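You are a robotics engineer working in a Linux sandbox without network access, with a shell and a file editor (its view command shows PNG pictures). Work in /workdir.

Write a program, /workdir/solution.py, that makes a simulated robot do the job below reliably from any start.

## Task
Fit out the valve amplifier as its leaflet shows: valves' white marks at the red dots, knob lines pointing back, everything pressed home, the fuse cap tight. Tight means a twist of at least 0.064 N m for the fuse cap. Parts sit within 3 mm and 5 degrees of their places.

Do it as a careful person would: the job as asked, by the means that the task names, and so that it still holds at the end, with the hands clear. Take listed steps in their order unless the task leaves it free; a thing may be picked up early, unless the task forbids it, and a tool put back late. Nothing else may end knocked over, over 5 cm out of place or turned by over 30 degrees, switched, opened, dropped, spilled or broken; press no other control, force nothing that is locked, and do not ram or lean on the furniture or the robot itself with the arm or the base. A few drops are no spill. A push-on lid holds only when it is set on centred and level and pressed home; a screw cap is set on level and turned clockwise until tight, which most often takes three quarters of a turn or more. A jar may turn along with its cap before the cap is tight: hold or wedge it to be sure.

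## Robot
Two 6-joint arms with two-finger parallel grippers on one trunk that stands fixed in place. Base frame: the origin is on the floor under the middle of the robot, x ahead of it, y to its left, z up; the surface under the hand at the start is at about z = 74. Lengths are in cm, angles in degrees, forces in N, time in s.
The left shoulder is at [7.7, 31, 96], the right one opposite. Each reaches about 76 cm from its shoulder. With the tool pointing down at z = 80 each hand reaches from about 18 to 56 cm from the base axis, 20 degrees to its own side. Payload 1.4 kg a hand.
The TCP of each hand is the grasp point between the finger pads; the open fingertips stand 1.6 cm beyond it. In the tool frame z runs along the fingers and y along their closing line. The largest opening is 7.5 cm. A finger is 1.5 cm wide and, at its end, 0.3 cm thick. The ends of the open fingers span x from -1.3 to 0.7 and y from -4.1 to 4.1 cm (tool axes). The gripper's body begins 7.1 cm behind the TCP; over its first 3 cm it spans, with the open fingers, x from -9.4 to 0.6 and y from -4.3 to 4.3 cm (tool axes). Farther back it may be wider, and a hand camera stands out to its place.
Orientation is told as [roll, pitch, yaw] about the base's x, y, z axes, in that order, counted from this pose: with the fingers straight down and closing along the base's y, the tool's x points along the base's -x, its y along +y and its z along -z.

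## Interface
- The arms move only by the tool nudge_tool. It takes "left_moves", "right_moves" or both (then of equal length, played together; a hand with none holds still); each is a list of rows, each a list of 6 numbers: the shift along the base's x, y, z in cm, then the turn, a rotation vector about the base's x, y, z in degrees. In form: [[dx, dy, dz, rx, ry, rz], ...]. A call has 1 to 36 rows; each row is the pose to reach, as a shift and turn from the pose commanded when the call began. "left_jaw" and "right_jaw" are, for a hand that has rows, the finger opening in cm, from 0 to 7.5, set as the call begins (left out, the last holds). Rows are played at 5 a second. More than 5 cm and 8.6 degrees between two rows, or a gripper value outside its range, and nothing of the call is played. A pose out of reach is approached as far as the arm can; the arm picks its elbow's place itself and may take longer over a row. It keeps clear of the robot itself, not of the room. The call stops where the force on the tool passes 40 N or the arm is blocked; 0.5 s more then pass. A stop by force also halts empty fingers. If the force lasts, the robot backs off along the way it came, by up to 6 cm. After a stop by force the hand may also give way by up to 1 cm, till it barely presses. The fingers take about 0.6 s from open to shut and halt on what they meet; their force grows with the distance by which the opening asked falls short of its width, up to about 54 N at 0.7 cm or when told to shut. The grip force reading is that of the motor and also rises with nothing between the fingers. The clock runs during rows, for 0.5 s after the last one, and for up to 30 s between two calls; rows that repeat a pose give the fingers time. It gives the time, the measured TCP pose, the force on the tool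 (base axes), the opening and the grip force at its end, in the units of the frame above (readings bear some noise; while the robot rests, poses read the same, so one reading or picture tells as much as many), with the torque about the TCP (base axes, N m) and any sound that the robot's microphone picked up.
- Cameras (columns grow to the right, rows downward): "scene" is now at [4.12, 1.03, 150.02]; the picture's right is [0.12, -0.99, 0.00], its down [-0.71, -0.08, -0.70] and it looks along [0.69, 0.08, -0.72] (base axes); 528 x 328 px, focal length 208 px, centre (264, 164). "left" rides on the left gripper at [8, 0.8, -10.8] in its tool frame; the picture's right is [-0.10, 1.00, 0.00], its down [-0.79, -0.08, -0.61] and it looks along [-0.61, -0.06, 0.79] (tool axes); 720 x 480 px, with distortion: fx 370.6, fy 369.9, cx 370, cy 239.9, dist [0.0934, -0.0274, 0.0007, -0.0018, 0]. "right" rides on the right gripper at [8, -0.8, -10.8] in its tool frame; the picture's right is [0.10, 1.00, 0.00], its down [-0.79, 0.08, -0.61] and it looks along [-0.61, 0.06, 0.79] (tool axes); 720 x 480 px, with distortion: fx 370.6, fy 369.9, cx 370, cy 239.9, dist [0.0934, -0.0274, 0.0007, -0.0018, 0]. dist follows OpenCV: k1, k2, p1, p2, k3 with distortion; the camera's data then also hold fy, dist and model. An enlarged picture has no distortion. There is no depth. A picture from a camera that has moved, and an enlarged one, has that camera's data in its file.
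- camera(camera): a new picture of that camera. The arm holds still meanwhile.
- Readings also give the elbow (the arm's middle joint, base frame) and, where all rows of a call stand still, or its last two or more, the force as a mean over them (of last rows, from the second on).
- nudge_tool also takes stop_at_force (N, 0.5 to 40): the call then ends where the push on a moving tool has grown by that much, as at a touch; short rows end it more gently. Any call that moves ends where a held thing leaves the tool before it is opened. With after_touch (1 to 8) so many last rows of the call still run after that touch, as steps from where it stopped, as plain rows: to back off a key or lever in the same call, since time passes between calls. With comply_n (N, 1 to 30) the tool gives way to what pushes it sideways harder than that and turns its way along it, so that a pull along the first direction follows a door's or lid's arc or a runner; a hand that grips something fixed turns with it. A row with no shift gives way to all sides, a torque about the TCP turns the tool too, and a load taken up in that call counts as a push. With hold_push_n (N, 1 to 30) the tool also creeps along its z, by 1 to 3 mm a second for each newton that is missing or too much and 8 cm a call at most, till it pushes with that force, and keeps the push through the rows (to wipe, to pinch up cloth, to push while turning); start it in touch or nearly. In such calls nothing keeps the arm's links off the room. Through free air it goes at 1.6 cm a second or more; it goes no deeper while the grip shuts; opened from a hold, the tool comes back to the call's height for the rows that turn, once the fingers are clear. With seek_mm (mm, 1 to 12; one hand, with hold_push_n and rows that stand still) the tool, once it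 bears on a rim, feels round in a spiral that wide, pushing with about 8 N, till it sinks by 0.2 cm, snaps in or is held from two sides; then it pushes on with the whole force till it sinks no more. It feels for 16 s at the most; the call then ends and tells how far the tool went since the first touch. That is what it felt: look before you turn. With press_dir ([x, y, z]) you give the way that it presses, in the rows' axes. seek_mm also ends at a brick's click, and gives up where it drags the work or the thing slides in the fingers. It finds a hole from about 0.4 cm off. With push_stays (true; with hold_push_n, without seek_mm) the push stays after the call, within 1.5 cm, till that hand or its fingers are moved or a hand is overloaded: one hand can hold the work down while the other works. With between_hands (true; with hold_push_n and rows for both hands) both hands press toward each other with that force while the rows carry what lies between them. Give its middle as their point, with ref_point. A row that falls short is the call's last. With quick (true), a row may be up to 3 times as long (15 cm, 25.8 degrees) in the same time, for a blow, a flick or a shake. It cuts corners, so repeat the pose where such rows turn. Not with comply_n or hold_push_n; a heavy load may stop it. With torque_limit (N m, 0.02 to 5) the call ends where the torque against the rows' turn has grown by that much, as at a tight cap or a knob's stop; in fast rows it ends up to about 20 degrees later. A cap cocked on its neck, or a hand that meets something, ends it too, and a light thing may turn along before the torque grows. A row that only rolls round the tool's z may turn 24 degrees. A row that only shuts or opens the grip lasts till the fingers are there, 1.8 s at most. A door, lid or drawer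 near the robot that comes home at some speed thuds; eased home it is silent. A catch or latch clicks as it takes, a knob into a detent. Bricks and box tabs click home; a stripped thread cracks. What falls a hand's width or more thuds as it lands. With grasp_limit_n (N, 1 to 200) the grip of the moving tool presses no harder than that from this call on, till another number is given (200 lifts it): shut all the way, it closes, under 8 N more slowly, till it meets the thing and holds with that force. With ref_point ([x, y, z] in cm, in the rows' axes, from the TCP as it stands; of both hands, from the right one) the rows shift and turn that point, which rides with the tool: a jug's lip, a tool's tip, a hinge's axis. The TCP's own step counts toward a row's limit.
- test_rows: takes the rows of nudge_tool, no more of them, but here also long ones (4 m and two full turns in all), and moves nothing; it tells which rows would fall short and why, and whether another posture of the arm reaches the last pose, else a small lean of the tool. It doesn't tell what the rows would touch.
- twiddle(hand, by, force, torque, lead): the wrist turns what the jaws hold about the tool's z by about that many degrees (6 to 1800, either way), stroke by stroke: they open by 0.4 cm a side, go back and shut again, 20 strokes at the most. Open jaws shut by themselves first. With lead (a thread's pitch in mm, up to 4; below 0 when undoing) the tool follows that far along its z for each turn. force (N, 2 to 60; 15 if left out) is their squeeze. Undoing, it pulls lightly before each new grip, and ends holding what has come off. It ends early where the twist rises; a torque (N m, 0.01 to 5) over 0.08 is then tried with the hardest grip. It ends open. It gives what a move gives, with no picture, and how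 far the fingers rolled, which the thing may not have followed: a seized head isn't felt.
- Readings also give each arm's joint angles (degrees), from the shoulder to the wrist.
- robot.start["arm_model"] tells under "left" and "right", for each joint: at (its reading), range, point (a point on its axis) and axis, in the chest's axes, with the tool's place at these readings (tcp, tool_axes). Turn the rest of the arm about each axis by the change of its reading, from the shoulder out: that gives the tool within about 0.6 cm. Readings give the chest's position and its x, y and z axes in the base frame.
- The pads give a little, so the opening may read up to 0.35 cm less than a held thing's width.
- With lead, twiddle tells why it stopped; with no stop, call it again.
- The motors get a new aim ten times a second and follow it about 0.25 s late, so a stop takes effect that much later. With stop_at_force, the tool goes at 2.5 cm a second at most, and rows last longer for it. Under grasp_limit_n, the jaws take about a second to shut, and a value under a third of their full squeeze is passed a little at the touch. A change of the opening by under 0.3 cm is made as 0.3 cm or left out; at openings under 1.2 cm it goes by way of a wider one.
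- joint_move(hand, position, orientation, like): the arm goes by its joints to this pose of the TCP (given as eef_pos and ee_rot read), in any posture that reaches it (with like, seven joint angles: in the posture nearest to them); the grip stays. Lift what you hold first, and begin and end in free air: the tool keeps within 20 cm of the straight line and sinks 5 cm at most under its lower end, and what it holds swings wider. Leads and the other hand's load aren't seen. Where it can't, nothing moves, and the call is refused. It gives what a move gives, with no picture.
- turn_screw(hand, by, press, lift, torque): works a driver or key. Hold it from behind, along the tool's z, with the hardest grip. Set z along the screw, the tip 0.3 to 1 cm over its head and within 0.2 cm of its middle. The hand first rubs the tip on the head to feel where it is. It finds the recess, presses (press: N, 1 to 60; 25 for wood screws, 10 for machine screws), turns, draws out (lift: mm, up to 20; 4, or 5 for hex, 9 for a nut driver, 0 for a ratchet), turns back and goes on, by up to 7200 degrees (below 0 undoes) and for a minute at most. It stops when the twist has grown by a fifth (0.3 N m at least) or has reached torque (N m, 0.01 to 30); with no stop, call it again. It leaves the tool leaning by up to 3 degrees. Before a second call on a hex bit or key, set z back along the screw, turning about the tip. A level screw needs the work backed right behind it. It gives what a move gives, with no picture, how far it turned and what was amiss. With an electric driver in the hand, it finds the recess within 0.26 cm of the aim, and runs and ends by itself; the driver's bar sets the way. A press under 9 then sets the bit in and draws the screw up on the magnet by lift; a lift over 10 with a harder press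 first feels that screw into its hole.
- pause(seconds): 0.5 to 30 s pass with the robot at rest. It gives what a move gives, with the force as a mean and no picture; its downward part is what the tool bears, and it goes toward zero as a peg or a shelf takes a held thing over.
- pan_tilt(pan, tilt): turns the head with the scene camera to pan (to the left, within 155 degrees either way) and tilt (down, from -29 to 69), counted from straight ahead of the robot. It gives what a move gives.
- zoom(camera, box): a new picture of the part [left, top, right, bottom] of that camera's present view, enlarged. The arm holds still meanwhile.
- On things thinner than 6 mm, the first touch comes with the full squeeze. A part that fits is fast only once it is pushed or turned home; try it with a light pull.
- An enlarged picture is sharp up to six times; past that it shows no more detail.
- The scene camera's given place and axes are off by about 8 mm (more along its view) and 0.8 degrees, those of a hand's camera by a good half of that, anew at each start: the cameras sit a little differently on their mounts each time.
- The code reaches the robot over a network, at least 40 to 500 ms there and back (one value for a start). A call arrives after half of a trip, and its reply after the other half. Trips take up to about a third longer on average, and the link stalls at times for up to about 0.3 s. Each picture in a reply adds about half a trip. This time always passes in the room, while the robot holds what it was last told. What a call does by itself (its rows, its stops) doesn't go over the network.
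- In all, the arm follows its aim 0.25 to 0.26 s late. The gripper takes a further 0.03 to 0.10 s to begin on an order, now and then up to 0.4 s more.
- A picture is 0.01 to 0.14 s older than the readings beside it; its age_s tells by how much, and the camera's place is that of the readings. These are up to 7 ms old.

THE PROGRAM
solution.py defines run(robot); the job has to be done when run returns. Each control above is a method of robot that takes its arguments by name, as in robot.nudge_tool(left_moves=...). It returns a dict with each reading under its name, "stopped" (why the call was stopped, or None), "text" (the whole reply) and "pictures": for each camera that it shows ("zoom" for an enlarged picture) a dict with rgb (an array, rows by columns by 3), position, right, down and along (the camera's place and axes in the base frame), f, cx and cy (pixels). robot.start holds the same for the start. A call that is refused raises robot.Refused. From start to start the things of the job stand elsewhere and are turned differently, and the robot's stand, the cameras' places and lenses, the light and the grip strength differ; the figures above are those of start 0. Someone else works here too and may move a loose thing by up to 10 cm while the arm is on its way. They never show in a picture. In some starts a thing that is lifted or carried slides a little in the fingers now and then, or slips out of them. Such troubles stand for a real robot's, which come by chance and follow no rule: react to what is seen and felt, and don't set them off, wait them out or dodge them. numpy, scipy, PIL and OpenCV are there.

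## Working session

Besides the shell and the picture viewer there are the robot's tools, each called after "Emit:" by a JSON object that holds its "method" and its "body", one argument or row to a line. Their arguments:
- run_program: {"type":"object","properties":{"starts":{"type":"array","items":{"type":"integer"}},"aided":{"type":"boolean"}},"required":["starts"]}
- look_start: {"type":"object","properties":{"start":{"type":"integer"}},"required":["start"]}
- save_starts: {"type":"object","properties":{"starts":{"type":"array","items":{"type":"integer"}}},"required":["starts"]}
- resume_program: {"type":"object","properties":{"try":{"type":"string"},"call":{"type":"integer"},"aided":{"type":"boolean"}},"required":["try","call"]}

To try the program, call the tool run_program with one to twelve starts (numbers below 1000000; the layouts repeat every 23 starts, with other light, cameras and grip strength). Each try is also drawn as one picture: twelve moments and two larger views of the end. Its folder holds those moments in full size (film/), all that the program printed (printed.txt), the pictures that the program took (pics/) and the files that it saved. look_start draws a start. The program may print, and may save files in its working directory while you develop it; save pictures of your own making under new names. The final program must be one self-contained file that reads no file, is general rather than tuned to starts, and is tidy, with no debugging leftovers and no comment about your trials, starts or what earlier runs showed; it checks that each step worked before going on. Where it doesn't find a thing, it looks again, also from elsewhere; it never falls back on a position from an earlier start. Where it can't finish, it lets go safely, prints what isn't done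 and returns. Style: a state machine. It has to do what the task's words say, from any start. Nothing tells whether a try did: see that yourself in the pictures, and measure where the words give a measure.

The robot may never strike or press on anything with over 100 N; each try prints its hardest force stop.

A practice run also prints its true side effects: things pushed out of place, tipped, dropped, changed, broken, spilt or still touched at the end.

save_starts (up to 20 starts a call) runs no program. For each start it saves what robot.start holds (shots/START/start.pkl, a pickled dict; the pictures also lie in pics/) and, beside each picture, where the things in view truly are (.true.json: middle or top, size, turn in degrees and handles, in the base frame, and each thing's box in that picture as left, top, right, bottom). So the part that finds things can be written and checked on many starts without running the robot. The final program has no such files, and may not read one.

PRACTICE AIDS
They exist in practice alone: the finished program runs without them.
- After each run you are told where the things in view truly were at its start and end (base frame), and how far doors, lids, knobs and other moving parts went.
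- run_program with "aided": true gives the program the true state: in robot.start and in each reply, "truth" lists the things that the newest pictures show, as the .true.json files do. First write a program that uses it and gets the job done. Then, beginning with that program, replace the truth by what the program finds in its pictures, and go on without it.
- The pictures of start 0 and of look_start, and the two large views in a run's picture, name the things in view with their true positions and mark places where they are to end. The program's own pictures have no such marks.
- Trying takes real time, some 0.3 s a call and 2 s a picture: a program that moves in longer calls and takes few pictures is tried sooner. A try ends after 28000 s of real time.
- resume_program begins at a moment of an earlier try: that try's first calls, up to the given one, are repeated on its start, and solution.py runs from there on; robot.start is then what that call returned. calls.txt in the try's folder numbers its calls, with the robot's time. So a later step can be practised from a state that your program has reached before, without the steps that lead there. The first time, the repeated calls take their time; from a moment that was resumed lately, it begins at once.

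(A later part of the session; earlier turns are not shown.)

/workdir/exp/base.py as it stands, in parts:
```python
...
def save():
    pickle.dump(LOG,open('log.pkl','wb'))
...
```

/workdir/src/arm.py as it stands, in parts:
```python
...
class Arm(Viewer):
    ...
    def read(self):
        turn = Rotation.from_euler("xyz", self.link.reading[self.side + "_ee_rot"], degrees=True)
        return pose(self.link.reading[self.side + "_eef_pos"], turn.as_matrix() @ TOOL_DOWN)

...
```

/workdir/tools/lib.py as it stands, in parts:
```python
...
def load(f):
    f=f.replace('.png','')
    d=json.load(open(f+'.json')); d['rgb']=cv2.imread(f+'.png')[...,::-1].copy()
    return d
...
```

Emit:
{"method": "run_program", "body": {
  "starts": [207,208,209,210,211,212,213,214,215,216,217,218],
  "aided": false
}}

```text
start 207: the program ran to its end; ended at 803 s after 553 calls; force stops 0; side effects: none; picture: runs/061_start207/film.png
truly, at the start (base frame, cm): small driver valve middle [44.7, -25.1, 79.0], turned -37.0 degrees; black output valve middle [43.7, -18.0, 79.9], turned -52.0 degrees; black output valve middle [51.8, -24.2, 79.9], turned -122.0 degrees; red rectifier valve middle [50.8, -17.0, 79.6], turned -102.0 degrees; valve shield middle [62.6, 26.3, 78.8], turned -112.0 degrees; fuse cap middle [41.5, 24.3, 75.1], turned -111.0 degrees; large knob middle [36.9, 15.9, 74.9], turned -51.0 degrees; small knob middle [57.2, -35.2, 74.9], turned -96.0 degrees; black key middle [48.2, 34.0, 75.3], turned -89.0 degrees; white high c key middle [50.7, 44.4, 74.8], turned -91.0 degrees; white d key middle [50.7, 49.8, 74.8], turned -92.0 degrees; white f key middle [50.7, 39.0, 74.8], turned -91.0 degrees; white a key middle [50.7,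 55.2, 74.8], turned -92.0 degrees; black key middle [60.0, 34.0, 75.3], turned -88.0 degrees; fuse block middle [54.7, 24.8, 74.8], turned -90.0 degrees; valve block middle [47.8, -21.1, 75.0], turned -82.0 degrees
truly, at the end (base frame, cm): black output valve middle [53.8, -1.1, 84.9], turned -90.0 degrees; black output valve middle [53.8, 4.7, 84.9], turned -90.0 degrees; red rectifier valve middle [53.8, -6.9, 84.6], turned -90.0 degrees; valve shield middle [53.8, 10.8, 84.0], turned -127.0 degrees; fuse cap middle [48.0, -6.5, 81.6], turned -115.0 degrees; large knob middle [48.0, 2.0, 80.4], turned -89.0 degrees; small knob middle [48.0, 8.2, 80.4], turned -89.0 degrees; black key middle [48.2, 34.0, 75.3], turned -89.0 degrees; white f key middle [50.7, 39.0, 74.8], turned -91.0 degrees; white high c key middle [50.7, 44.4, 74.8], turned -91.0 degrees; white d key middle [50.7, 49.8, 74.8], turned -92.0 degrees; white a key middle [50.7, 55.2, 74.8], turned -92.0 degrees; valve block middle [47.7, -21.1, 75.0], turned -83.0 degrees; fuse block middle [54.6, 24.9, 74.8], turned -90.0 degrees; black key middle [60.0, 34.0, 75.3], turned -88.0 degrees
All parts are fitted.

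start 208: the program ran to its end; ended at 815 s after 571 calls; force stops 0; side effects: none; picture: runs/061_start208/film.png
truly, at the start (base frame, cm): glass fuse middle [51.3, 20.5, 76.0], turned -62.0 degrees; small driver valve middle [50.2, -24.6, 79.0], turned -49.0 degrees; black output valve middle [50.8, -17.4, 79.9], turned -64.0 degrees; black output valve middle [57.4, -25.1, 79.9], turned -134.0 degrees; red rectifier valve middle [57.9, -17.9, 79.6], turned -114.0 degrees; valve shield middle [61.9, 21.6, 78.8], turned -117.0 degrees; fuse cap middle [41.7, 20.7, 75.1], turned -99.0 degrees; large knob middle [39.9, 15.9, 74.9], turned -57.0 degrees; small knob middle [41.2, -31.3, 74.9], turned -162.0 degrees; white d key middle [50.7, 49.8, 74.8], turned -92.0 degrees; white high c key middle [50.7, 44.4, 74.8], turned -91.0 degrees; black key middle [48.2, 34.0, 75.3], turned -89.0 degrees; white f key middle [50.7, 39.0, 74.8], turned -91.0 degrees; white a key middle [50.7, 55.2, 74.8], turned -92.0 degrees; black key middle [60.0, 34.0, 75.3], turned -88.0 degrees; fuse block middle [51.3, 20.5, 74.8], turned -62.0 degrees
truly, at the end (base frame, cm): black output valve middle [53.8, -1.1, 84.9], turned -90.0 degrees; black output valve middle [53.8, 4.7, 84.9], turned -90.0 degrees; red rectifier valve middle [53.8, -6.9, 84.6], turned -90.0 degrees; valve shield middle [53.8, 10.8, 84.0], turned -108.0 degrees; fuse cap middle [48.0, -6.5, 81.6], turned -114.0 degrees; large knob middle [48.0, 2.0, 80.4], turned -90.0 degrees; small knob middle [48.0, 8.2, 80.4], turned -91.0 degrees; black key middle [48.2, 34.0, 75.3], turned -89.0 degrees; white high c key middle [50.7, 44.4, 74.8], turned -91.0 degrees; white d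 key middle [50.7, 49.8, 74.8], turned -92.0 degrees; white f key middle [50.7, 39.0, 74.8], turned -91.0 degrees; white a key middle [50.7, 55.2, 74.8], turned -92.0 degrees; valve block middle [53.9, -21.2, 75.0], turned -94.0 degrees; fuse block middle [51.2, 20.5, 74.8], turned -61.0 degrees; black key middle [60.0, 34.0, 75.3], turned -88.0 degrees
All parts are fitted.

start 209: the program ran to its end; ended at 831 s after 549 calls; force stops 0; side effects: none; picture: runs/061_start209/film.png
truly, at the start (base frame, cm): small driver valve middle [46.5, -26.2, 79.0], turned -31.0 degrees; black output valve middle [44.8, -19.2, 79.9], turned -46.0 degrees; black output valve middle [53.5, -24.4, 79.9], turned -116.0 degrees; red rectifier valve middle [51.8, -17.4, 79.6], turned -96.0 degrees; valve shield middle [63.8, 21.8, 78.8], turned -102.0 degrees; fuse cap middle [37.4, 20.3, 75.1], turned -62.0 degrees; large knob middle [49.3, 20.7, 74.9], turned -29.0 degrees; small knob middle [56.8, -34.0, 74.9], turned -163.0 degrees; black key middle [48.2, 34.0, 75.3], turned -89.0 degrees; white high c key middle [50.7, 44.4, 74.8], turned -91.0 degrees; white f key middle [50.7, 39.0, 74.8], turned -91.0 degrees; white d key middle [50.7, 49.8, 74.8], turned -92.0 degrees; white a key middle [50.7, 55.2, 74.8], turned -92.0 degrees; black key middle [60.0, 34.0, 75.3], turned -88.0 degrees; valve block middle [49.1, -21.8, 75.0], turned -76.0 degrees; fuse block middle [56.9, 21.5, 74.8], turned -117.0 degrees
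truly, at the end (base frame, cm): black output valve middle [53.8, -1.1, 84.9], turned -90.0 degrees; black output valve middle [53.8, 4.7, 84.9], turned -90.0 degrees; red rectifier valve middle [53.8, -6.9, 84.6], turned -90.0 degrees; valve shield middle [53.8, 10.8, 84.0], turned -104.0 degrees; fuse cap middle [48.0, -6.5, 81.6], turned -113.0 degrees; large knob middle [48.0, 2.0, 80.4], turned -91.0 degrees; small knob middle [48.0, 8.2, 80.4], turned -90.0 degrees; black key middle [48.2, 34.0, 75.3], turned -89.0 degrees; white f key middle [50.7, 39.0, 74.8], turned -91.0 degrees; white high c key middle [50.7, 44.4, 74.8], turned -91.0 degrees; white d key middle [50.7, 49.8, 74.8], turned -92.0 degrees; white a key middle [50.7, 55.2, 74.8], turned -92.0 degrees; valve block middle [49.0, -21.8, 75.0], turned -76.0 degrees; black key middle [60.0, 34.0, 75.3], turned -88.0 degrees
All parts are fitted.

start 210: the program ran to its end; ended at 743 s after 554 calls; force stops 0; side effects: none; picture: runs/061_start210/film.png
truly, at the start (base frame, cm): small driver valve middle [45.4, -24.7, 79.0], turned -53.0 degrees; black output valve middle [46.4, -17.5, 79.9], turned -68.0 degrees; black output valve middle [52.6, -25.6, 79.9], turned -138.0 degrees; red rectifier valve middle [53.5, -18.5, 79.6], turned -118.0 degrees; valve shield middle [61.5, 25.5, 78.8], turned -95.0 degrees; fuse cap middle [55.1, 27.5, 75.1], turned -61.0 degrees; large knob middle [43.8, 20.9, 74.9], turned -38.0 degrees; small knob middle [49.6, -35.7, 74.9], turned -164.0 degrees; black key middle [48.2, 34.0, 75.3], turned -89.0 degrees; white high c key middle [50.7, 44.4, 74.8], turned -91.0 degrees; white d key middle [50.7, 49.8, 74.8], turned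 -92.0 degrees; white f key middle [50.7, 39.0, 74.8], turned -91.0 degrees; white a key middle [50.7, 55.2, 74.8], turned -92.0 degrees; black key middle [60.0, 34.0, 75.3], turned -88.0 degrees; valve block middle [49.5, -21.6, 75.0], turned -98.0 degrees; fuse block middle [54.0, 21.7, 74.8], turned -86.0 degrees
truly, at the end (base frame, cm): black output valve middle [53.8, -1.1, 84.9], turned -90.0 degrees; black output valve middle [53.8, 4.7, 84.9], turned -90.0 degrees; red rectifier valve middle [53.8, -6.9, 84.6], turned -90.0 degrees; valve shield middle [53.8, 10.8, 84.0], turned -103.0 degrees; fuse cap middle [48.0, -6.5, 81.6], turned -67.0 degrees; large knob middle [48.0, 2.0, 80.4], turned -90.0 degrees; small knob middle [48.0, 8.2, 80.4], turned -90.0 degrees; black key middle [48.2, 34.0, 75.3], turned -89.0 degrees; white f key middle [50.7, 39.0, 74.8], turned -91.0 degrees; white high c key middle [50.7, 44.4, 74.8], turned -91.0 degrees; white d key middle [50.7, 49.8, 74.8], turned -92.0 degrees; white a key middle [50.7, 55.2, 74.8], turned -92.0 degrees; valve block middle [49.3, -21.6, 75.0], turned -98.0 degrees; black key middle [60.0, 34.0, 75.3], turned -88.0 degrees; fuse block middle [54.0, 21.8, 74.8], turned -86.0 degrees
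All parts are fitted.

start 211: the program ran to its end; ended at 692 s after 501 calls; force stops 0; side effects: none; picture: runs/061_start211/film.png
truly, at the start (base frame, cm): small driver valve middle [52.9, -26.5, 79.0], turned -36.0 degrees; black output valve middle [51.8, -19.4, 79.9], turned -51.0 degrees; black output valve middle [60.0, -25.4, 79.9], turned -121.0 degrees; red rectifier valve middle [58.9, -18.3, 79.6], turned -101.0 degrees; valve shield middle [62.4, 21.6, 78.8], turned -106.0 degrees; fuse cap middle [35.5, 20.9, 75.1], turned -111.0 degrees; large knob middle [41.4, 12.5, 74.9], turned -23.0 degrees; small knob middle [42.7, -26.0, 74.9], turned -137.0 degrees; black key middle [48.2, 34.0, 75.3], turned -89.0 degrees; white high c key middle [50.7, 44.4, 74.8], turned -91.0 degrees; white f key middle [50.7, 39.0, 74.8], turned -91.0 degrees; white d key middle [50.7, 49.8, 74.8], turned -92.0 degrees; white a key middle [50.7, 55.2, 74.8], turned -92.0 degrees; fuse block middle [55.3, 26.6, 74.8], turned -67.0 degrees; black key middle [60.0, 34.0, 75.3], turned -88.0 degrees
truly, at the end (base frame, cm): glass fuse middle [48.0, -6.5, 80.8], turned -80.0 degrees; black output valve middle [53.8, -1.1, 84.9], turned -90.0 degrees; black output valve middle [53.8, 4.7, 84.9], turned -90.0 degrees; red rectifier valve middle [53.8, -6.9, 84.6], turned -90.0 degrees; valve shield middle [53.8, 10.8, 84.0], turned -100.0 degrees; fuse cap middle [48.0, -6.5, 81.6], turned -160.0 degrees; large knob middle [48.0, 2.0, 80.4], turned -91.0 degrees; small knob middle [48.0, 8.2, 80.4], turned -90.0 degrees; black key middle [48.2, 34.0, 75.3], turned -89.0 degrees; white f key middle [50.7, 39.0, 74.8], turned -91.0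 degrees; white high c key middle [50.7, 44.4, 74.8], turned -91.0 degrees; white d key middle [50.7, 49.8, 74.8], turned -92.0 degrees; white a key middle [50.7, 55.2, 74.8], turned -92.0 degrees; fuse block middle [55.0, 26.6, 74.8], turned -67.0 degrees; black key middle [60.0, 34.0, 75.3], turned -88.0 degrees; valve block middle [55.8, -22.4, 75.0], turned -81.0 degrees
All parts are fitted.

start 212: the program ran to its end; ended at 962 s after 534 calls; force stops 0; side effects: none; picture: runs/061_start212/film.png
truly, at the start (base frame, cm): glass fuse middle [53.6, 21.3, 76.0], turned -94.0 degrees; small driver valve middle [47.3, -26.0, 79.0], turned -49.0 degrees; black output valve middle [47.8, -18.8, 79.9], turned -64.0 degrees; black output valve middle [54.5, -26.5, 79.9], turned -134.0 degrees; red rectifier valve middle [55.0, -19.3, 79.6], turned -114.0 degrees; valve shield middle [68.3, 20.1, 78.8], turned -76.0 degrees; large knob middle [36.3, 10.3, 74.9], turned -39.0 degrees; small knob middle [57.4, -34.3, 74.9], turned -157.0 degrees; valve amplifier middle [54.0, 2.0, 79.7], turned -90.0 degrees; fuse block middle [53.6, 21.3, 74.8], turned -94.0 degrees; black key middle [48.2, 34.0, 75.3], turned -89.0 degrees; white f key middle [50.7, 39.0, 74.8], turned -91.0 degrees; black key middle [60.0, 34.0, 75.3], turned -88.0 degrees; valve block middle [51.2, -22.7, 75.0], turned -94.0 degrees
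truly, at the end (base frame, cm): black output valve middle [53.8, -1.1, 84.9], turned -90.0 degrees; black output valve middle [53.8, 4.7, 84.9], turned -90.0 degrees; red rectifier valve middle [53.8, -6.9, 84.6], turned -90.0 degrees; valve shield middle [53.8, 10.8, 84.0], turned -71.0 degrees; fuse cap middle [48.0, -6.5, 81.6], turned -103.0 degrees; large knob middle [48.0, 2.0, 80.4], turned -90.0 degrees; small knob middle [48.0, 8.2, 80.4], turned -90.0 degrees; black key middle [48.2, 34.0, 75.3], turned -89.0 degrees; white f key middle [50.7, 39.0, 74.8], turned -91.0 degrees; white high c key middle [50.7, 44.4, 74.8], turned -91.0 degrees; white d key middle [50.7, 49.8, 74.8], turned -92.0 degrees; white a key middle [50.7, 55.2, 74.8], turned -92.0 degrees; valve block middle [51.0, -22.7, 75.0], turned -94.0 degrees; fuse block middle [53.4, 21.1, 74.8], turned -94.0 degrees; black key middle [60.0, 34.0, 75.3], turned -88.0 degrees
All parts are fitted.

start 213: the program ran to its end; ended at 912 s after 632 calls; force stops 0; side effects: none; picture: runs/061_start213/film.png
truly, at the start (base frame, cm): small driver valve middle [48.1, -26.2, 79.0], turned -46.0 degrees; black output valve middle [48.2, -19.0, 79.9], turned -61.0 degrees; black output valve middle [55.3, -26.3, 79.9], turned -131.0 degrees; red rectifier valve middle [55.4, -19.1, 79.6], turned -111.0 degrees; valve shield middle [63.0, 22.0, 78.8], turned -56.0 degrees; fuse cap middle [43.0, 20.0, 75.1], turned -118.0 degrees; large knob middle [36.0, 17.2, 74.9], turned -48.0 degrees; small knob middle [36.0, -23.1, 74.9], turned -107.0 degrees; black key middle [48.2, 34.0, 75.3], turned -89.0 degrees; white f key middle [50.7, 39.0, 74.8], turned -91.0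 degrees; white high c key middle [50.7, 44.4, 74.8], turned -91.0 degrees; white d key middle [50.7, 49.8, 74.8], turned -92.0 degrees; white a key middle [50.7, 55.2, 74.8], turned -92.0 degrees; black key middle [60.0, 34.0, 75.3], turned -88.0 degrees; fuse block middle [52.0, 20.1, 74.8], turned -88.0 degrees
truly, at the end (base frame, cm): black output valve middle [53.8, -1.1, 84.9], turned -90.0 degrees; black output valve middle [53.8, 4.7, 84.9], turned -90.0 degrees; red rectifier valve middle [53.8, -6.9, 84.6], turned -90.0 degrees; valve shield middle [53.8, 10.8, 84.0], turned -45.0 degrees; fuse cap middle [48.0, -6.5, 81.6], turned -123.0 degrees; large knob middle [48.0, 2.0, 80.4], turned -90.0 degrees; small knob middle [48.0, 8.2, 80.4], turned -90.0 degrees; black key middle [48.2, 34.0, 75.3], turned -89.0 degrees; white f key middle [50.7, 39.0, 74.8], turned -91.0 degrees; white high c key middle [50.7, 44.4, 74.8], turned -91.0 degrees; white d key middle [50.7, 49.8, 74.8], turned -92.0 degrees; white a key middle [50.7, 55.2, 74.8], turned -92.0 degrees; valve block middle [51.6, -22.6, 75.0], turned -91.0 degrees; fuse block middle [52.1, 20.1, 74.8], turned -87.0 degrees; black key middle [60.0, 34.0, 75.3], turned -88.0 degrees
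large knob: the right arm stopped in row 5 (right hand): the held thing left the tool; the commanded pose is now the measured one
All parts are fitted.

start 214: the program ran to its end; ended at 848 s after 563 calls; force stops 0; side effects: none; picture: runs/061_start214/film.png
truly, at the start (base frame, cm): small driver valve middle [49.7, -24.4, 79.0], turned -33.0 degrees; black output valve middle [48.2, -17.4, 79.9], turned -48.0 degrees; black output valve middle [56.7, -22.9, 79.9], turned -118.0 degrees; red rectifier valve middle [55.3, -15.9, 79.6], turned -98.0 degrees; valve shield middle [62.3, 22.7, 78.8], turned -126.0 degrees; fuse cap middle [48.4, 21.3, 75.1], turned -113.0 degrees; large knob middle [42.6, 21.0, 74.9], turned -16.0 degrees; small knob middle [38.4, -28.9, 74.9], turned -125.0 degrees; valve amplifier middle [54.0, 2.0, 79.7], turned -90.0 degrees; fuse block middle [54.8, 21.0, 74.8], turned -92.0 degrees; black key middle [48.2, 34.0, 75.3], turned -89.0 degrees; valve block middle [52.5, -20.1, 75.0], turned -78.0 degrees
truly, at the end (base frame, cm): black output valve middle [53.8, -1.1, 84.9], turned -90.0 degrees; black output valve middle [53.8, 4.7, 84.9], turned -90.0 degrees; red rectifier valve middle [53.8, -6.9, 84.6], turned -90.0 degrees; valve shield middle [53.8, 10.8, 84.0], turned -123.0 degrees; fuse cap middle [48.0, -6.5, 81.6], turned -118.0 degrees; large knob middle [48.0, 2.0, 80.4], turned -90.0 degrees; small knob middle [48.0, 8.2, 80.4], turned -90.0 degrees; black key middle [48.2, 34.0, 75.3], turned -89.0 degrees; white f key middle [50.7, 39.0, 74.8], turned -91.0 degrees; white high c key middle [50.7, 44.4, 74.8], turned -91.0 degrees; white d key middle [50.7, 49.8, 74.8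], turned -92.0 degrees; white a key middle [50.7, 55.2, 74.8], turned -92.0 degrees; valve block middle [52.3, -20.2, 75.0], turned -78.0 degrees; black key middle [60.0, 34.0, 75.3], turned -88.0 degrees; fuse block middle [54.5, 21.0, 74.8], turned -92.0 degrees
All parts are fitted.

start 215: the program ran to its end; ended at 836 s after 589 calls; force stops 0; side effects: none; picture: runs/061_start215/film.png
truly, at the start (base frame, cm): small driver valve middle [39.4, -22.9, 79.0], turned -64.0 degrees; black output valve middle [41.8, -16.1, 79.9], turned -79.0 degrees; black output valve middle [46.2, -25.3, 79.9], turned -149.0 degrees; red rectifier valve middle [48.6, -18.5, 79.6], turned -129.0 degrees; valve shield middle [63.6, 20.5, 78.8], turned -89.0 degrees; fuse cap middle [40.5, 25.4, 75.1], turned -64.0 degrees; large knob middle [41.4, 18.9, 74.9], turned -8.0 degrees; small knob middle [58.8, -29.7, 74.9], turned -92.0 degrees; valve amplifier middle [54.0, 2.0, 79.7], turned -90.0 degrees; black key middle [48.2, 34.0, 75.3], turned -89.0 degrees; fuse block middle [57.7, 24.7, 74.8], turned -91.0 degrees; white f key middle [50.7, 39.0, 74.8], turned -91.0 degrees; valve block middle [44.0, -20.7, 75.0], turned -109.0 degrees; black key middle [60.0, 34.0, 75.3], turned -88.0 degrees; white high c key middle [50.7, 44.4, 74.8], turned -91.0 degrees
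truly, at the end (base frame, cm): black output valve middle [53.8, -1.1, 84.9], turned -90.0 degrees; black output valve middle [53.8, 4.7, 84.9], turned -90.0 degrees; red rectifier valve middle [53.8, -6.9, 84.6], turned -90.0 degrees; valve shield middle [53.8, 10.8, 84.0], turned -86.0 degrees; fuse cap middle [48.0, -6.5, 81.6], turned -113.0 degrees; large knob middle [48.0, 2.0, 80.4], turned -91.0 degrees; small knob middle [48.0, 8.2, 80.4], turned -90.0 degrees; black key middle [48.2, 34.0, 75.3], turned -89.0 degrees; white f key middle [50.7, 39.0, 74.8], turned -91.0 degrees; white high c key middle [50.7, 44.4, 74.8], turned -91.0 degrees; white d key middle [50.7, 49.8, 74.8], turned -92.0 degrees; white a key middle [50.7, 55.2, 74.8], turned -92.0 degrees; valve block middle [43.9, -20.6, 75.0], turned -110.0 degrees; black key middle [60.0, 34.0, 75.3], turned -88.0 degrees; fuse block middle [57.4, 24.6, 74.8], turned -91.0 degrees
fuse cap: it is not where it was
large knob: the right arm stopped in row 5 (right hand): the held thing left the tool; the commanded pose is now the measured one
All parts are fitted.

start 216: the program ran to its end; ended at 842 s after 596 calls; force stops 0; side effects: none; picture: runs/061_start216/film.png
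truly, at the start (base frame, cm): small driver valve middle [46.1, -26.6, 79.0], turned -44.0 degrees; black output valve middle [45.9, -19.4, 79.9], turned -59.0 degrees; black output valve middle [53.3, -26.4, 79.9], turned -129.0 degrees; red rectifier valve middle [53.1, -19.2, 79.6], turned -109.0 degrees; valve shield middle [64.9, 24.3, 78.8], turned -70.0 degrees; fuse cap middle [46.0, 27.8, 75.1], turned -72.0 degrees; large knob middle [44.6, 21.4, 74.9], turned -56.0 degrees; small knob middle [38.9, -28.9, 74.9], turned -154.0 degrees; white d key middle [50.7, 49.8, 74.8], turned -92.0 degrees; white high c key middle [50.7, 44.4, 74.8], turned -91.0 degrees; black key middle [48.2, 34.0, 75.3], turned -89.0 degrees; white f key middle [50.7, 39.0, 74.8], turned -91.0 degrees; white a key middle [50.7, 55.2, 74.8], turned -92.0 degrees; valve block middle [49.6, -22.9, 75.0], turned -89.0 degrees; black key middle [60.0, 34.0, 75.3], turned -88.0 degrees; fuse block middle [58.4, 25.4, 74.8], turned -97.0 degrees
truly, at the end (base frame, cm): black output valve middle [53.8, -1.1, 84.9], turned -90.0 degrees; black output valve middle [53.8, 4.7, 84.9], turned -90.0 degrees; red rectifier valve middle [53.8, -6.9, 84.6], turned -90.0 degrees; valve shield middle [53.8, 10.8, 84.0], turned -80.0 degrees; fuse cap middle [48.0, -6.5, 81.6], turned -92.0 degrees; large knob middle [48.0, 2.0, 80.4], turned -91.0 degrees; small knob middle [48.0, 8.2, 80.4], turned -90.0 degrees; black key middle [48.2, 34.0, 75.3], turned -89.0 degrees; white f key middle [50.7, 39.0, 74.8], turned -91.0 degrees; white high c key middle [50.7, 44.4, 74.8], turned -91.0 degrees; white d key middle [50.7, 49.8, 74.8], turned -92.0 degrees; white a key middle [50.7, 55.2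, 74.8], turned -92.0 degrees; valve block middle [49.4, -22.9, 75.0], turned -89.0 degrees; black key middle [60.0, 34.0, 75.3], turned -88.0 degrees; fuse block middle [58.2, 25.4, 74.8], turned -97.0 degrees
All parts are fitted.

start 217: the program ran to its end; ended at 903 s after 651 calls; force stops 0; side effects: none; picture: runs/061_start217/film.png
truly, at the start (base frame, cm): glass fuse middle [28.0, 55.9, 76.0], turned -26.0 degrees; small driver valve middle [61.1, 22.0, 79.0], turned -11.0 degrees; black output valve middle [57.0, 28.0, 79.9], turned -26.0 degrees; black output valve middle [67.0, 26.1, 79.9], turned -96.0 degrees; red rectifier valve middle [63.0, 32.0, 79.6], turned -76.0 degrees; valve shield middle [33.9, 60.6, 78.8], turned -31.0 degrees; small knob middle [46.2, 9.8, 74.9], turned -61.0 degrees; valve amplifier middle [36.8, 39.6, 79.7], turned -45.0 degrees; fuse block middle [28.0, 55.9, 74.8], turned -26.0 degrees; valve block middle [62.0, 27.0, 75.0], turned -56.0 degrees; white f key middle [8.3, 63.4, 74.8], turned -46.0 degrees; amplifier leaflet middle [62.6, 54.4, 87.3], turned -44.0 degrees
truly, at the end (base frame, cm): black output valve middle [38.8, 37.3, 84.9], turned -45.0 degrees; black output valve middle [34.7, 41.4, 84.9], turned -45.0 degrees; red rectifier valve middle [42.9, 33.2, 84.6], turned -45.0 degrees; valve shield middle [30.4, 45.7, 84.0], turned -45.0 degrees; fuse cap middle [38.5, 29.3, 81.6], turned -38.0 degrees; large knob middle [32.5, 35.4, 80.4], turned -44.0 degrees; small knob middle [28.1, 39.7, 80.4], turned -44.0 degrees; white f key middle [8.3, 63.4, 74.8], turned -46.0 degrees; white high c key middle [4.5, 67.2, 74.8], turned -46.0 degrees; black key middle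 [18.4, 66.5, 75.3], turned -43.0 degrees; fuse block middle [27.9, 55.8, 74.8], turned -26.0 degrees; white d key middle [0.6, 71.1, 74.8], turned -47.0 degrees; white a key middle [-3.2, 74.9, 74.8], turned -47.0 degrees; valve amplifier middle [36.8, 39.6, 79.7], turned -45.0 degrees
small knob: it is not where it was
All parts are fitted.

start 218: the program ran to its end; ended at 821 s after 558 calls; force stops 0; side effects: none; picture: runs/061_start218/film.png
truly, at the start (base frame, cm): glass fuse middle [52.3, -23.9, 76.0], turned -112.0 degrees; black output valve middle [19.8, -43.6, 79.9], turned -111.0 degrees; red rectifier valve middle [24.4, -49.2, 79.6], turned -161.0 degrees; valve shield middle [61.6, -30.3, 78.8], turned -126.0 degrees; fuse cap middle [51.9, -15.2, 75.1], turned -129.0 degrees; large knob middle [41.4, -13.2, 74.9], turned -59.0 degrees; small knob middle [28.4, -55.1, 74.9], turned 172.0 degrees; valve amplifier middle [39.6, -36.8, 79.7], turned -135.0 degrees; valve block middle [19.3, -48.7, 75.0], turned -141.0 degrees; fuse block middle [52.3, -23.9, 74.8], turned -112.0 degrees; amplifier leaflet middle [48.7, -63.6, 87.3], turned -136.0 degrees
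truly, at the end (base frame, cm): black output valve middle [37.3, -38.8, 84.9], turned -135.0 degrees; black output valve middle [41.4, -34.7, 84.9], turned -135.0 degrees; red rectifier valve middle [33.2, -42.9, 84.6], turned -135.0 degrees; valve shield middle [45.7, -30.4, 84.0], turned -142.0 degrees; fuse cap middle [29.3, -38.5, 81.6], turned 160.0 degrees; large knob middle [35.4, -32.5, 80.4], turned -135.0 degrees; small knob middle [39.7, -28.1, 80.4], turned -135.0 degrees; valve block middle [19.3, -48.6, 75.0], turned -141.0 degrees; valve amplifier middle [39.6, -36.8, 79.7], turned -135.0 degrees; amplifier leaflet middle [48.7, -63.6, 87.3], turned -136.0 degrees
All parts are fitted.
```

View /workdir/runs/061_start215/film.png

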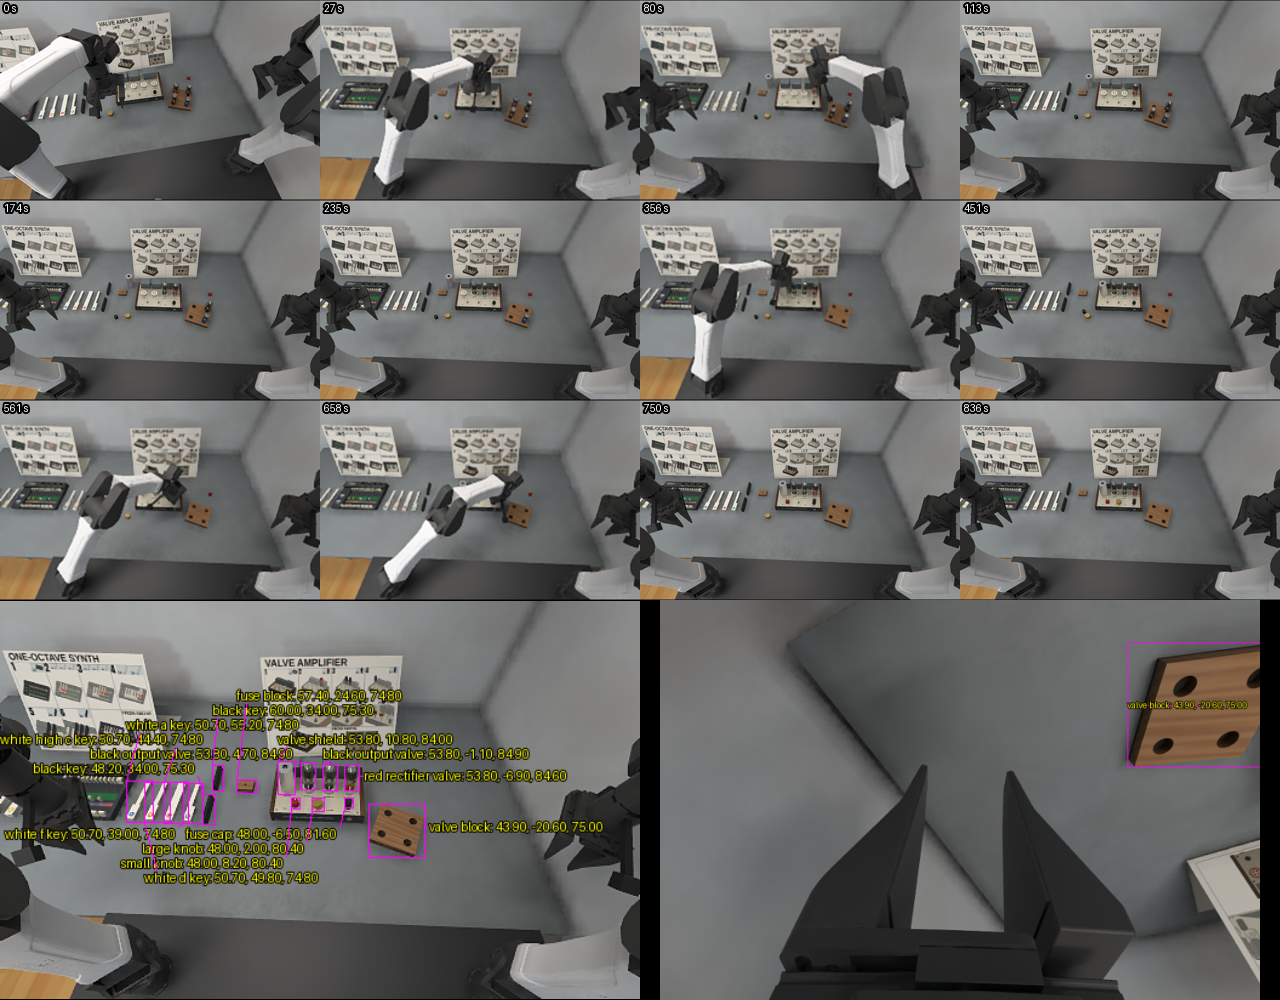

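```bash
cd /workdir && ls runs/061_start215 runs/061_start215/film
```

```text
runs/061_start215:
calls.txt
film
film.png
pics
printed.txt
solution.py

runs/061_start215/film:
00_0s.png
01_27s.png
02_80s.png
03_113s.png
04_174s.png
05_235s.png
06_356s.png
07_451s.png
08_561s.png
09_658s.png
10_750s.png
11_836s.png
```

```bash
cd /workdir && ls runs/061_start207/pics | head -12; cat runs/061_start207/calls.txt | head -8 | cut -c1-200; python3 - <<'EOF'
import json,glob
for f in sorted(glob.glob('/workdir/runs/061_start207/pics/*.json'))[:8]:
    print(f, open(f).read()[:300].replace('\n',' '))
EOF
```

```text
000_left.json
000_left.png
000_right.json
000_right.png
000_scene.json
000_scene.png
002_scene.json
002_scene.png
003_zoom.json
003_zoom.png
006_scene.json
006_scene.png
1 1.6 s pan_tilt
2 1.8 s camera
3 2.1 s zoom
4 4.7 s nudge_tool
5 6.0 s pan_tilt
6 6.2 s camera
7 6.5 s zoom
8 6.9 s zoom
/workdir/runs/061_start207/pics/000_left.json {"position": [19.16, 45.54, 109.55], "right": [0.0938, 0.9955, 0.0114], "down": [0.7874, -0.0812, 0.6112], "along": [0.6093, -0.0484, -0.7914], "f": 370.6, "cx": 370.0, "cy": 239.9, "fy": 369.9, "dist": [0.0934, -0.0274, 0.0007, -0.0018, 0], "model": "radial", "age_s": 0.033}
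/workdir/runs/061_start207/pics/000_right.json {"position": [17.34, -48.28, 109.75], "right": [-0.0961, 0.9953, -0.0129], "down": [0.7877, 0.084, 0.6103], "along": [0.6086, 0.0485, -0.792], "f": 370.6, "cx": 370.0, "cy": 239.9, "fy": 369.9, "dist": [0.0934, -0.0274, 0.0007, -0.0018, 0], "model": "radial", "age_s": 0.024}
/workdir/runs/061_start207/pics/000_scene.json {"position": [3.76, -0.56, 149.42], "right": [-0.066, -0.9978, 0.0], "down": [-0.7638, 0.0505, -0.6435], "along": [0.6421, -0.0425, -0.7655], "f": 249.8, "cx": 264.0, "cy": 164.0, "age_s": 0.043}
/workdir/runs/061_start207/pics/002_scene.json {"position": [3.09, -0.48, 148.59], "right": [-0.0617, -0.9981, 0.0], "down": [-0.8259, 0.0511, -0.5615], "along": [0.5604, -0.0347, -0.8275], "f": 249.8, "cx": 264.0, "cy": 164.0, "age_s": 0.034}
/workdir/runs/061_start207/pics/003_zoom.json {"position": [3.09, -0.48, 148.59], "right": [-0.0617, -0.9981, 0.0], "down": [-0.8259, 0.0511, -0.5614], "along": [0.5604, -0.0347, -0.8275], "f": 341.6, "cx": 265.2, "cy": 143.8, "age_s": 0.015}
/workdir/runs/061_start207/pics/006_scene.json {"position": [3.12, 0.47, 148.61], "right": [0.0617, -0.9981, 0.0], "down": [-0.824, -0.0509, -0.5643], "along": [0.5633, 0.0348, -0.8255], "f": 249.8, "cx": 264.0, "cy": 164.0, "age_s": 0.016}
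/workdir/runs/061_start207/pics/007_zoom.json {"position": [3.12, 0.47, 148.61], "right": [0.0617, -0.9981, 0.0], "down": [-0.824, -0.051, -0.5643], "along": [0.5633, 0.0348, -0.8255], "f": 761.3, "cx": 275.3, "cy": 140.5, "age_s": 0.04}
/workdir/runs/061_start207/pics/008_zoom.json {"position": [3.12, 0.47, 148.61], "right": [0.0617, -0.9981, 0.0], "down": [-0.824, -0.051, -0.5643], "along": [0.5633, 0.0348, -0.8255], "f": 1195.6, "cx": 231.7, "cy": 182.9, "age_s": 0.031}
```

```bash
cd /workdir && cat > /tmp/lf.py <<'EOF'
import json,glob,numpy as np,cv2
from PIL import Image
out=[]
for s in range(207,217):
    best=None
    for f in sorted(glob.glob(f'/workdir/runs/061_start{s}/pics/*.json')):
        d=json.load(open(f)); R=np.array([d['right'],d['down'],d['along']]); 
        # leaflet corners (straight layouts)
        C=np.array([(77.5,27,100),(77.5,-12,100),(71,-12,74.5),(71,27,74.5)])
        P=(C-d['position'])@R.T
        if (P[:,2]<5).any(): continue
        uv=P[:,:2]/P[:,2:]*d['f']+(d['cx'],d['cy'])
        im=Image.open(f[:-5]+'.png'); w,h=im.size
        if (uv>0).all() and (uv<(w,h)).all():
            a=cv2.contourArea(uv.astype('f4'))
            if best is None or a>best[0]: best=(a,f,uv)
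    a,f,uv=best; print(s,f[-14:],int(a))
    M=cv2.getPerspectiveTransform(uv.astype('f4'),np.array([(0,0),(400,0),(400,270),(0,270)],'f4'))
    out.append(cv2.warpPerspective(np.array(Image.open(f[:-5]+'.png').convert('RGB')),M,(400,270),flags=cv2.INTER_CUBIC))
Image.fromarray(np.vstack([np.hstack(out[i:i+3]) for i in (0,3,6)])).save('/workdir/view/a.png')
EOF
python3 /tmp/lf.py
```

```text
207 /286_left.json 136449
208 /318_left.json 130594
209 /287_left.json 149667
210 /306_left.json 133913
211 /284_left.json 138886
212 /251_left.json 147686
213 /346_left.json 135398
214 /286_left.json 134801
215 /288_left.json 134821
216 /349_left.json 137016
```

View /workdir/view/a.png

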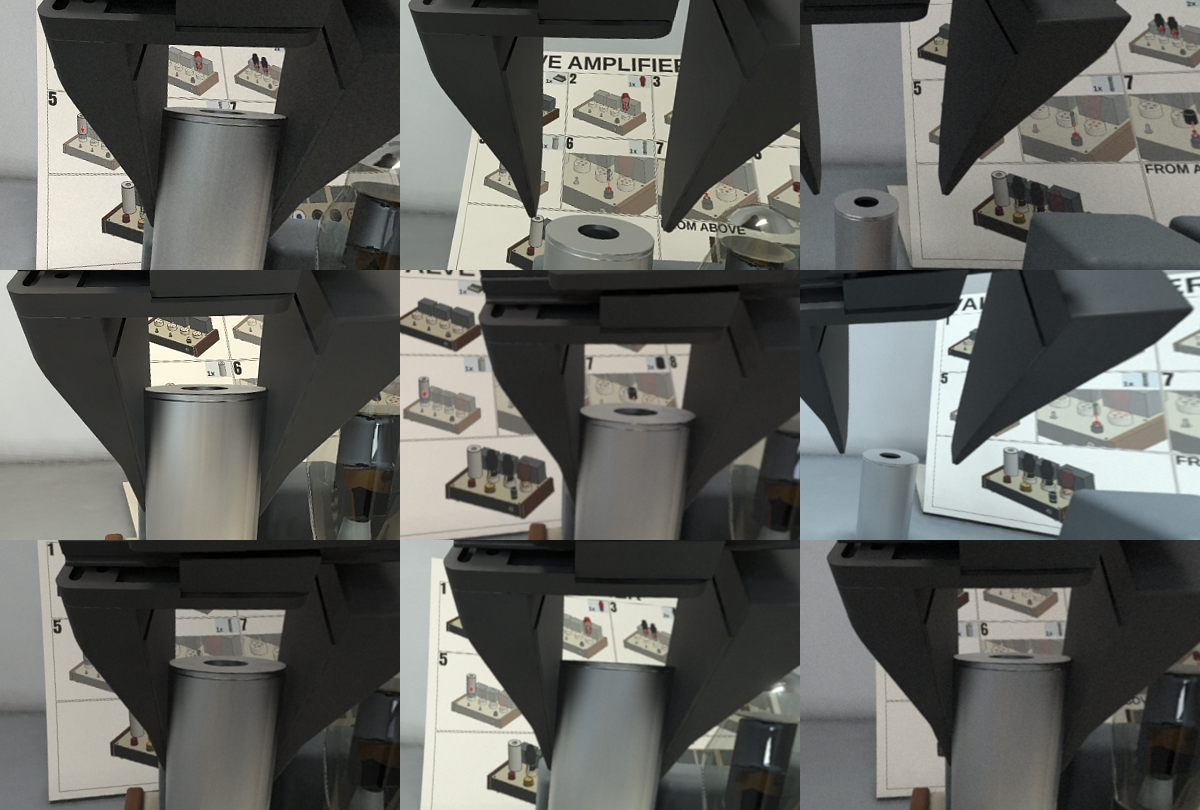

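```bash
cd /workdir && sed -i "s/d=json.load(open(f)); R=/d=json.load(open(f))\n        if d['position'][2]<140: continue\n        R=/" /tmp/lf.py && python3 /tmp/lf.py
```

```text
207 002_scene.json 7439
208 000_scene.json 8746
209 /003_zoom.json 13010
210 002_scene.json 6698
211 000_scene.json 9383
212 000_scene.json 5794
213 /004_zoom.json 12967
214 000_scene.json 5604
215 000_scene.json 7522
216 003_scene.json 6399
```

View /workdir/view/a.png

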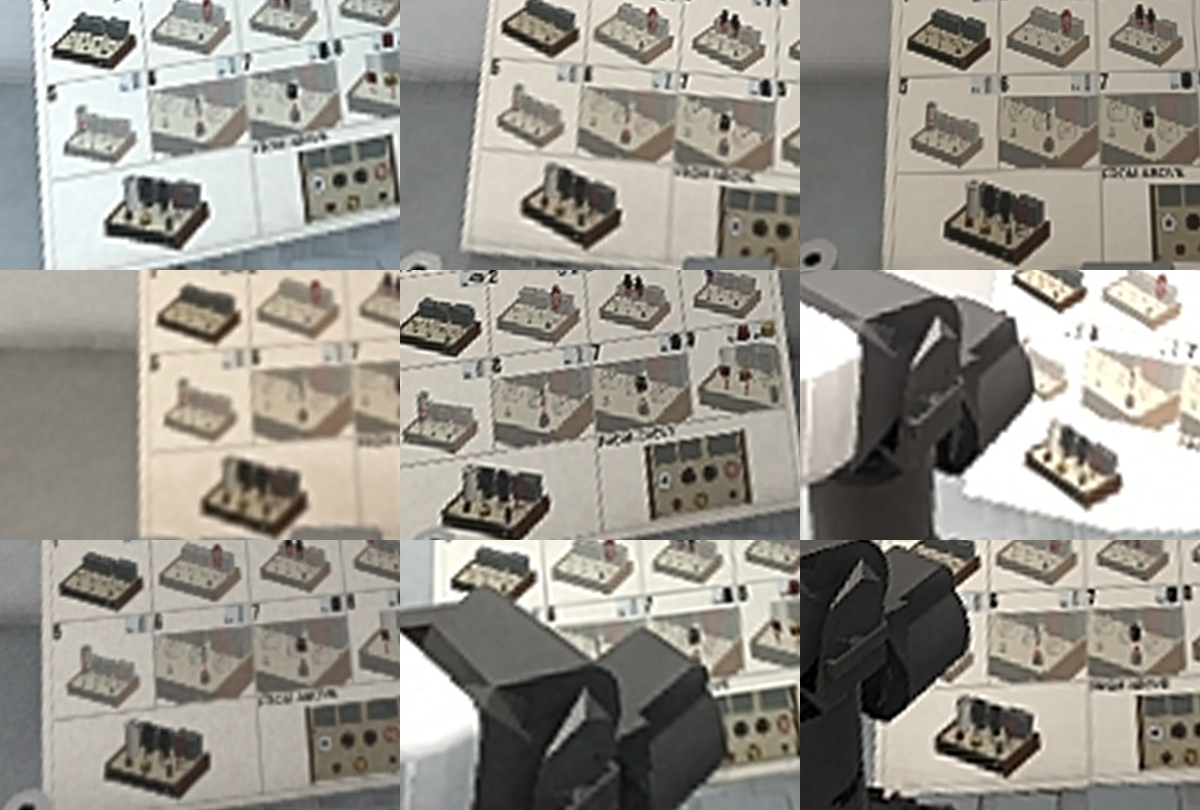

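```bash
cd /workdir; cmp solution.py bak/final_061.py && echo same
```

```text
same
```

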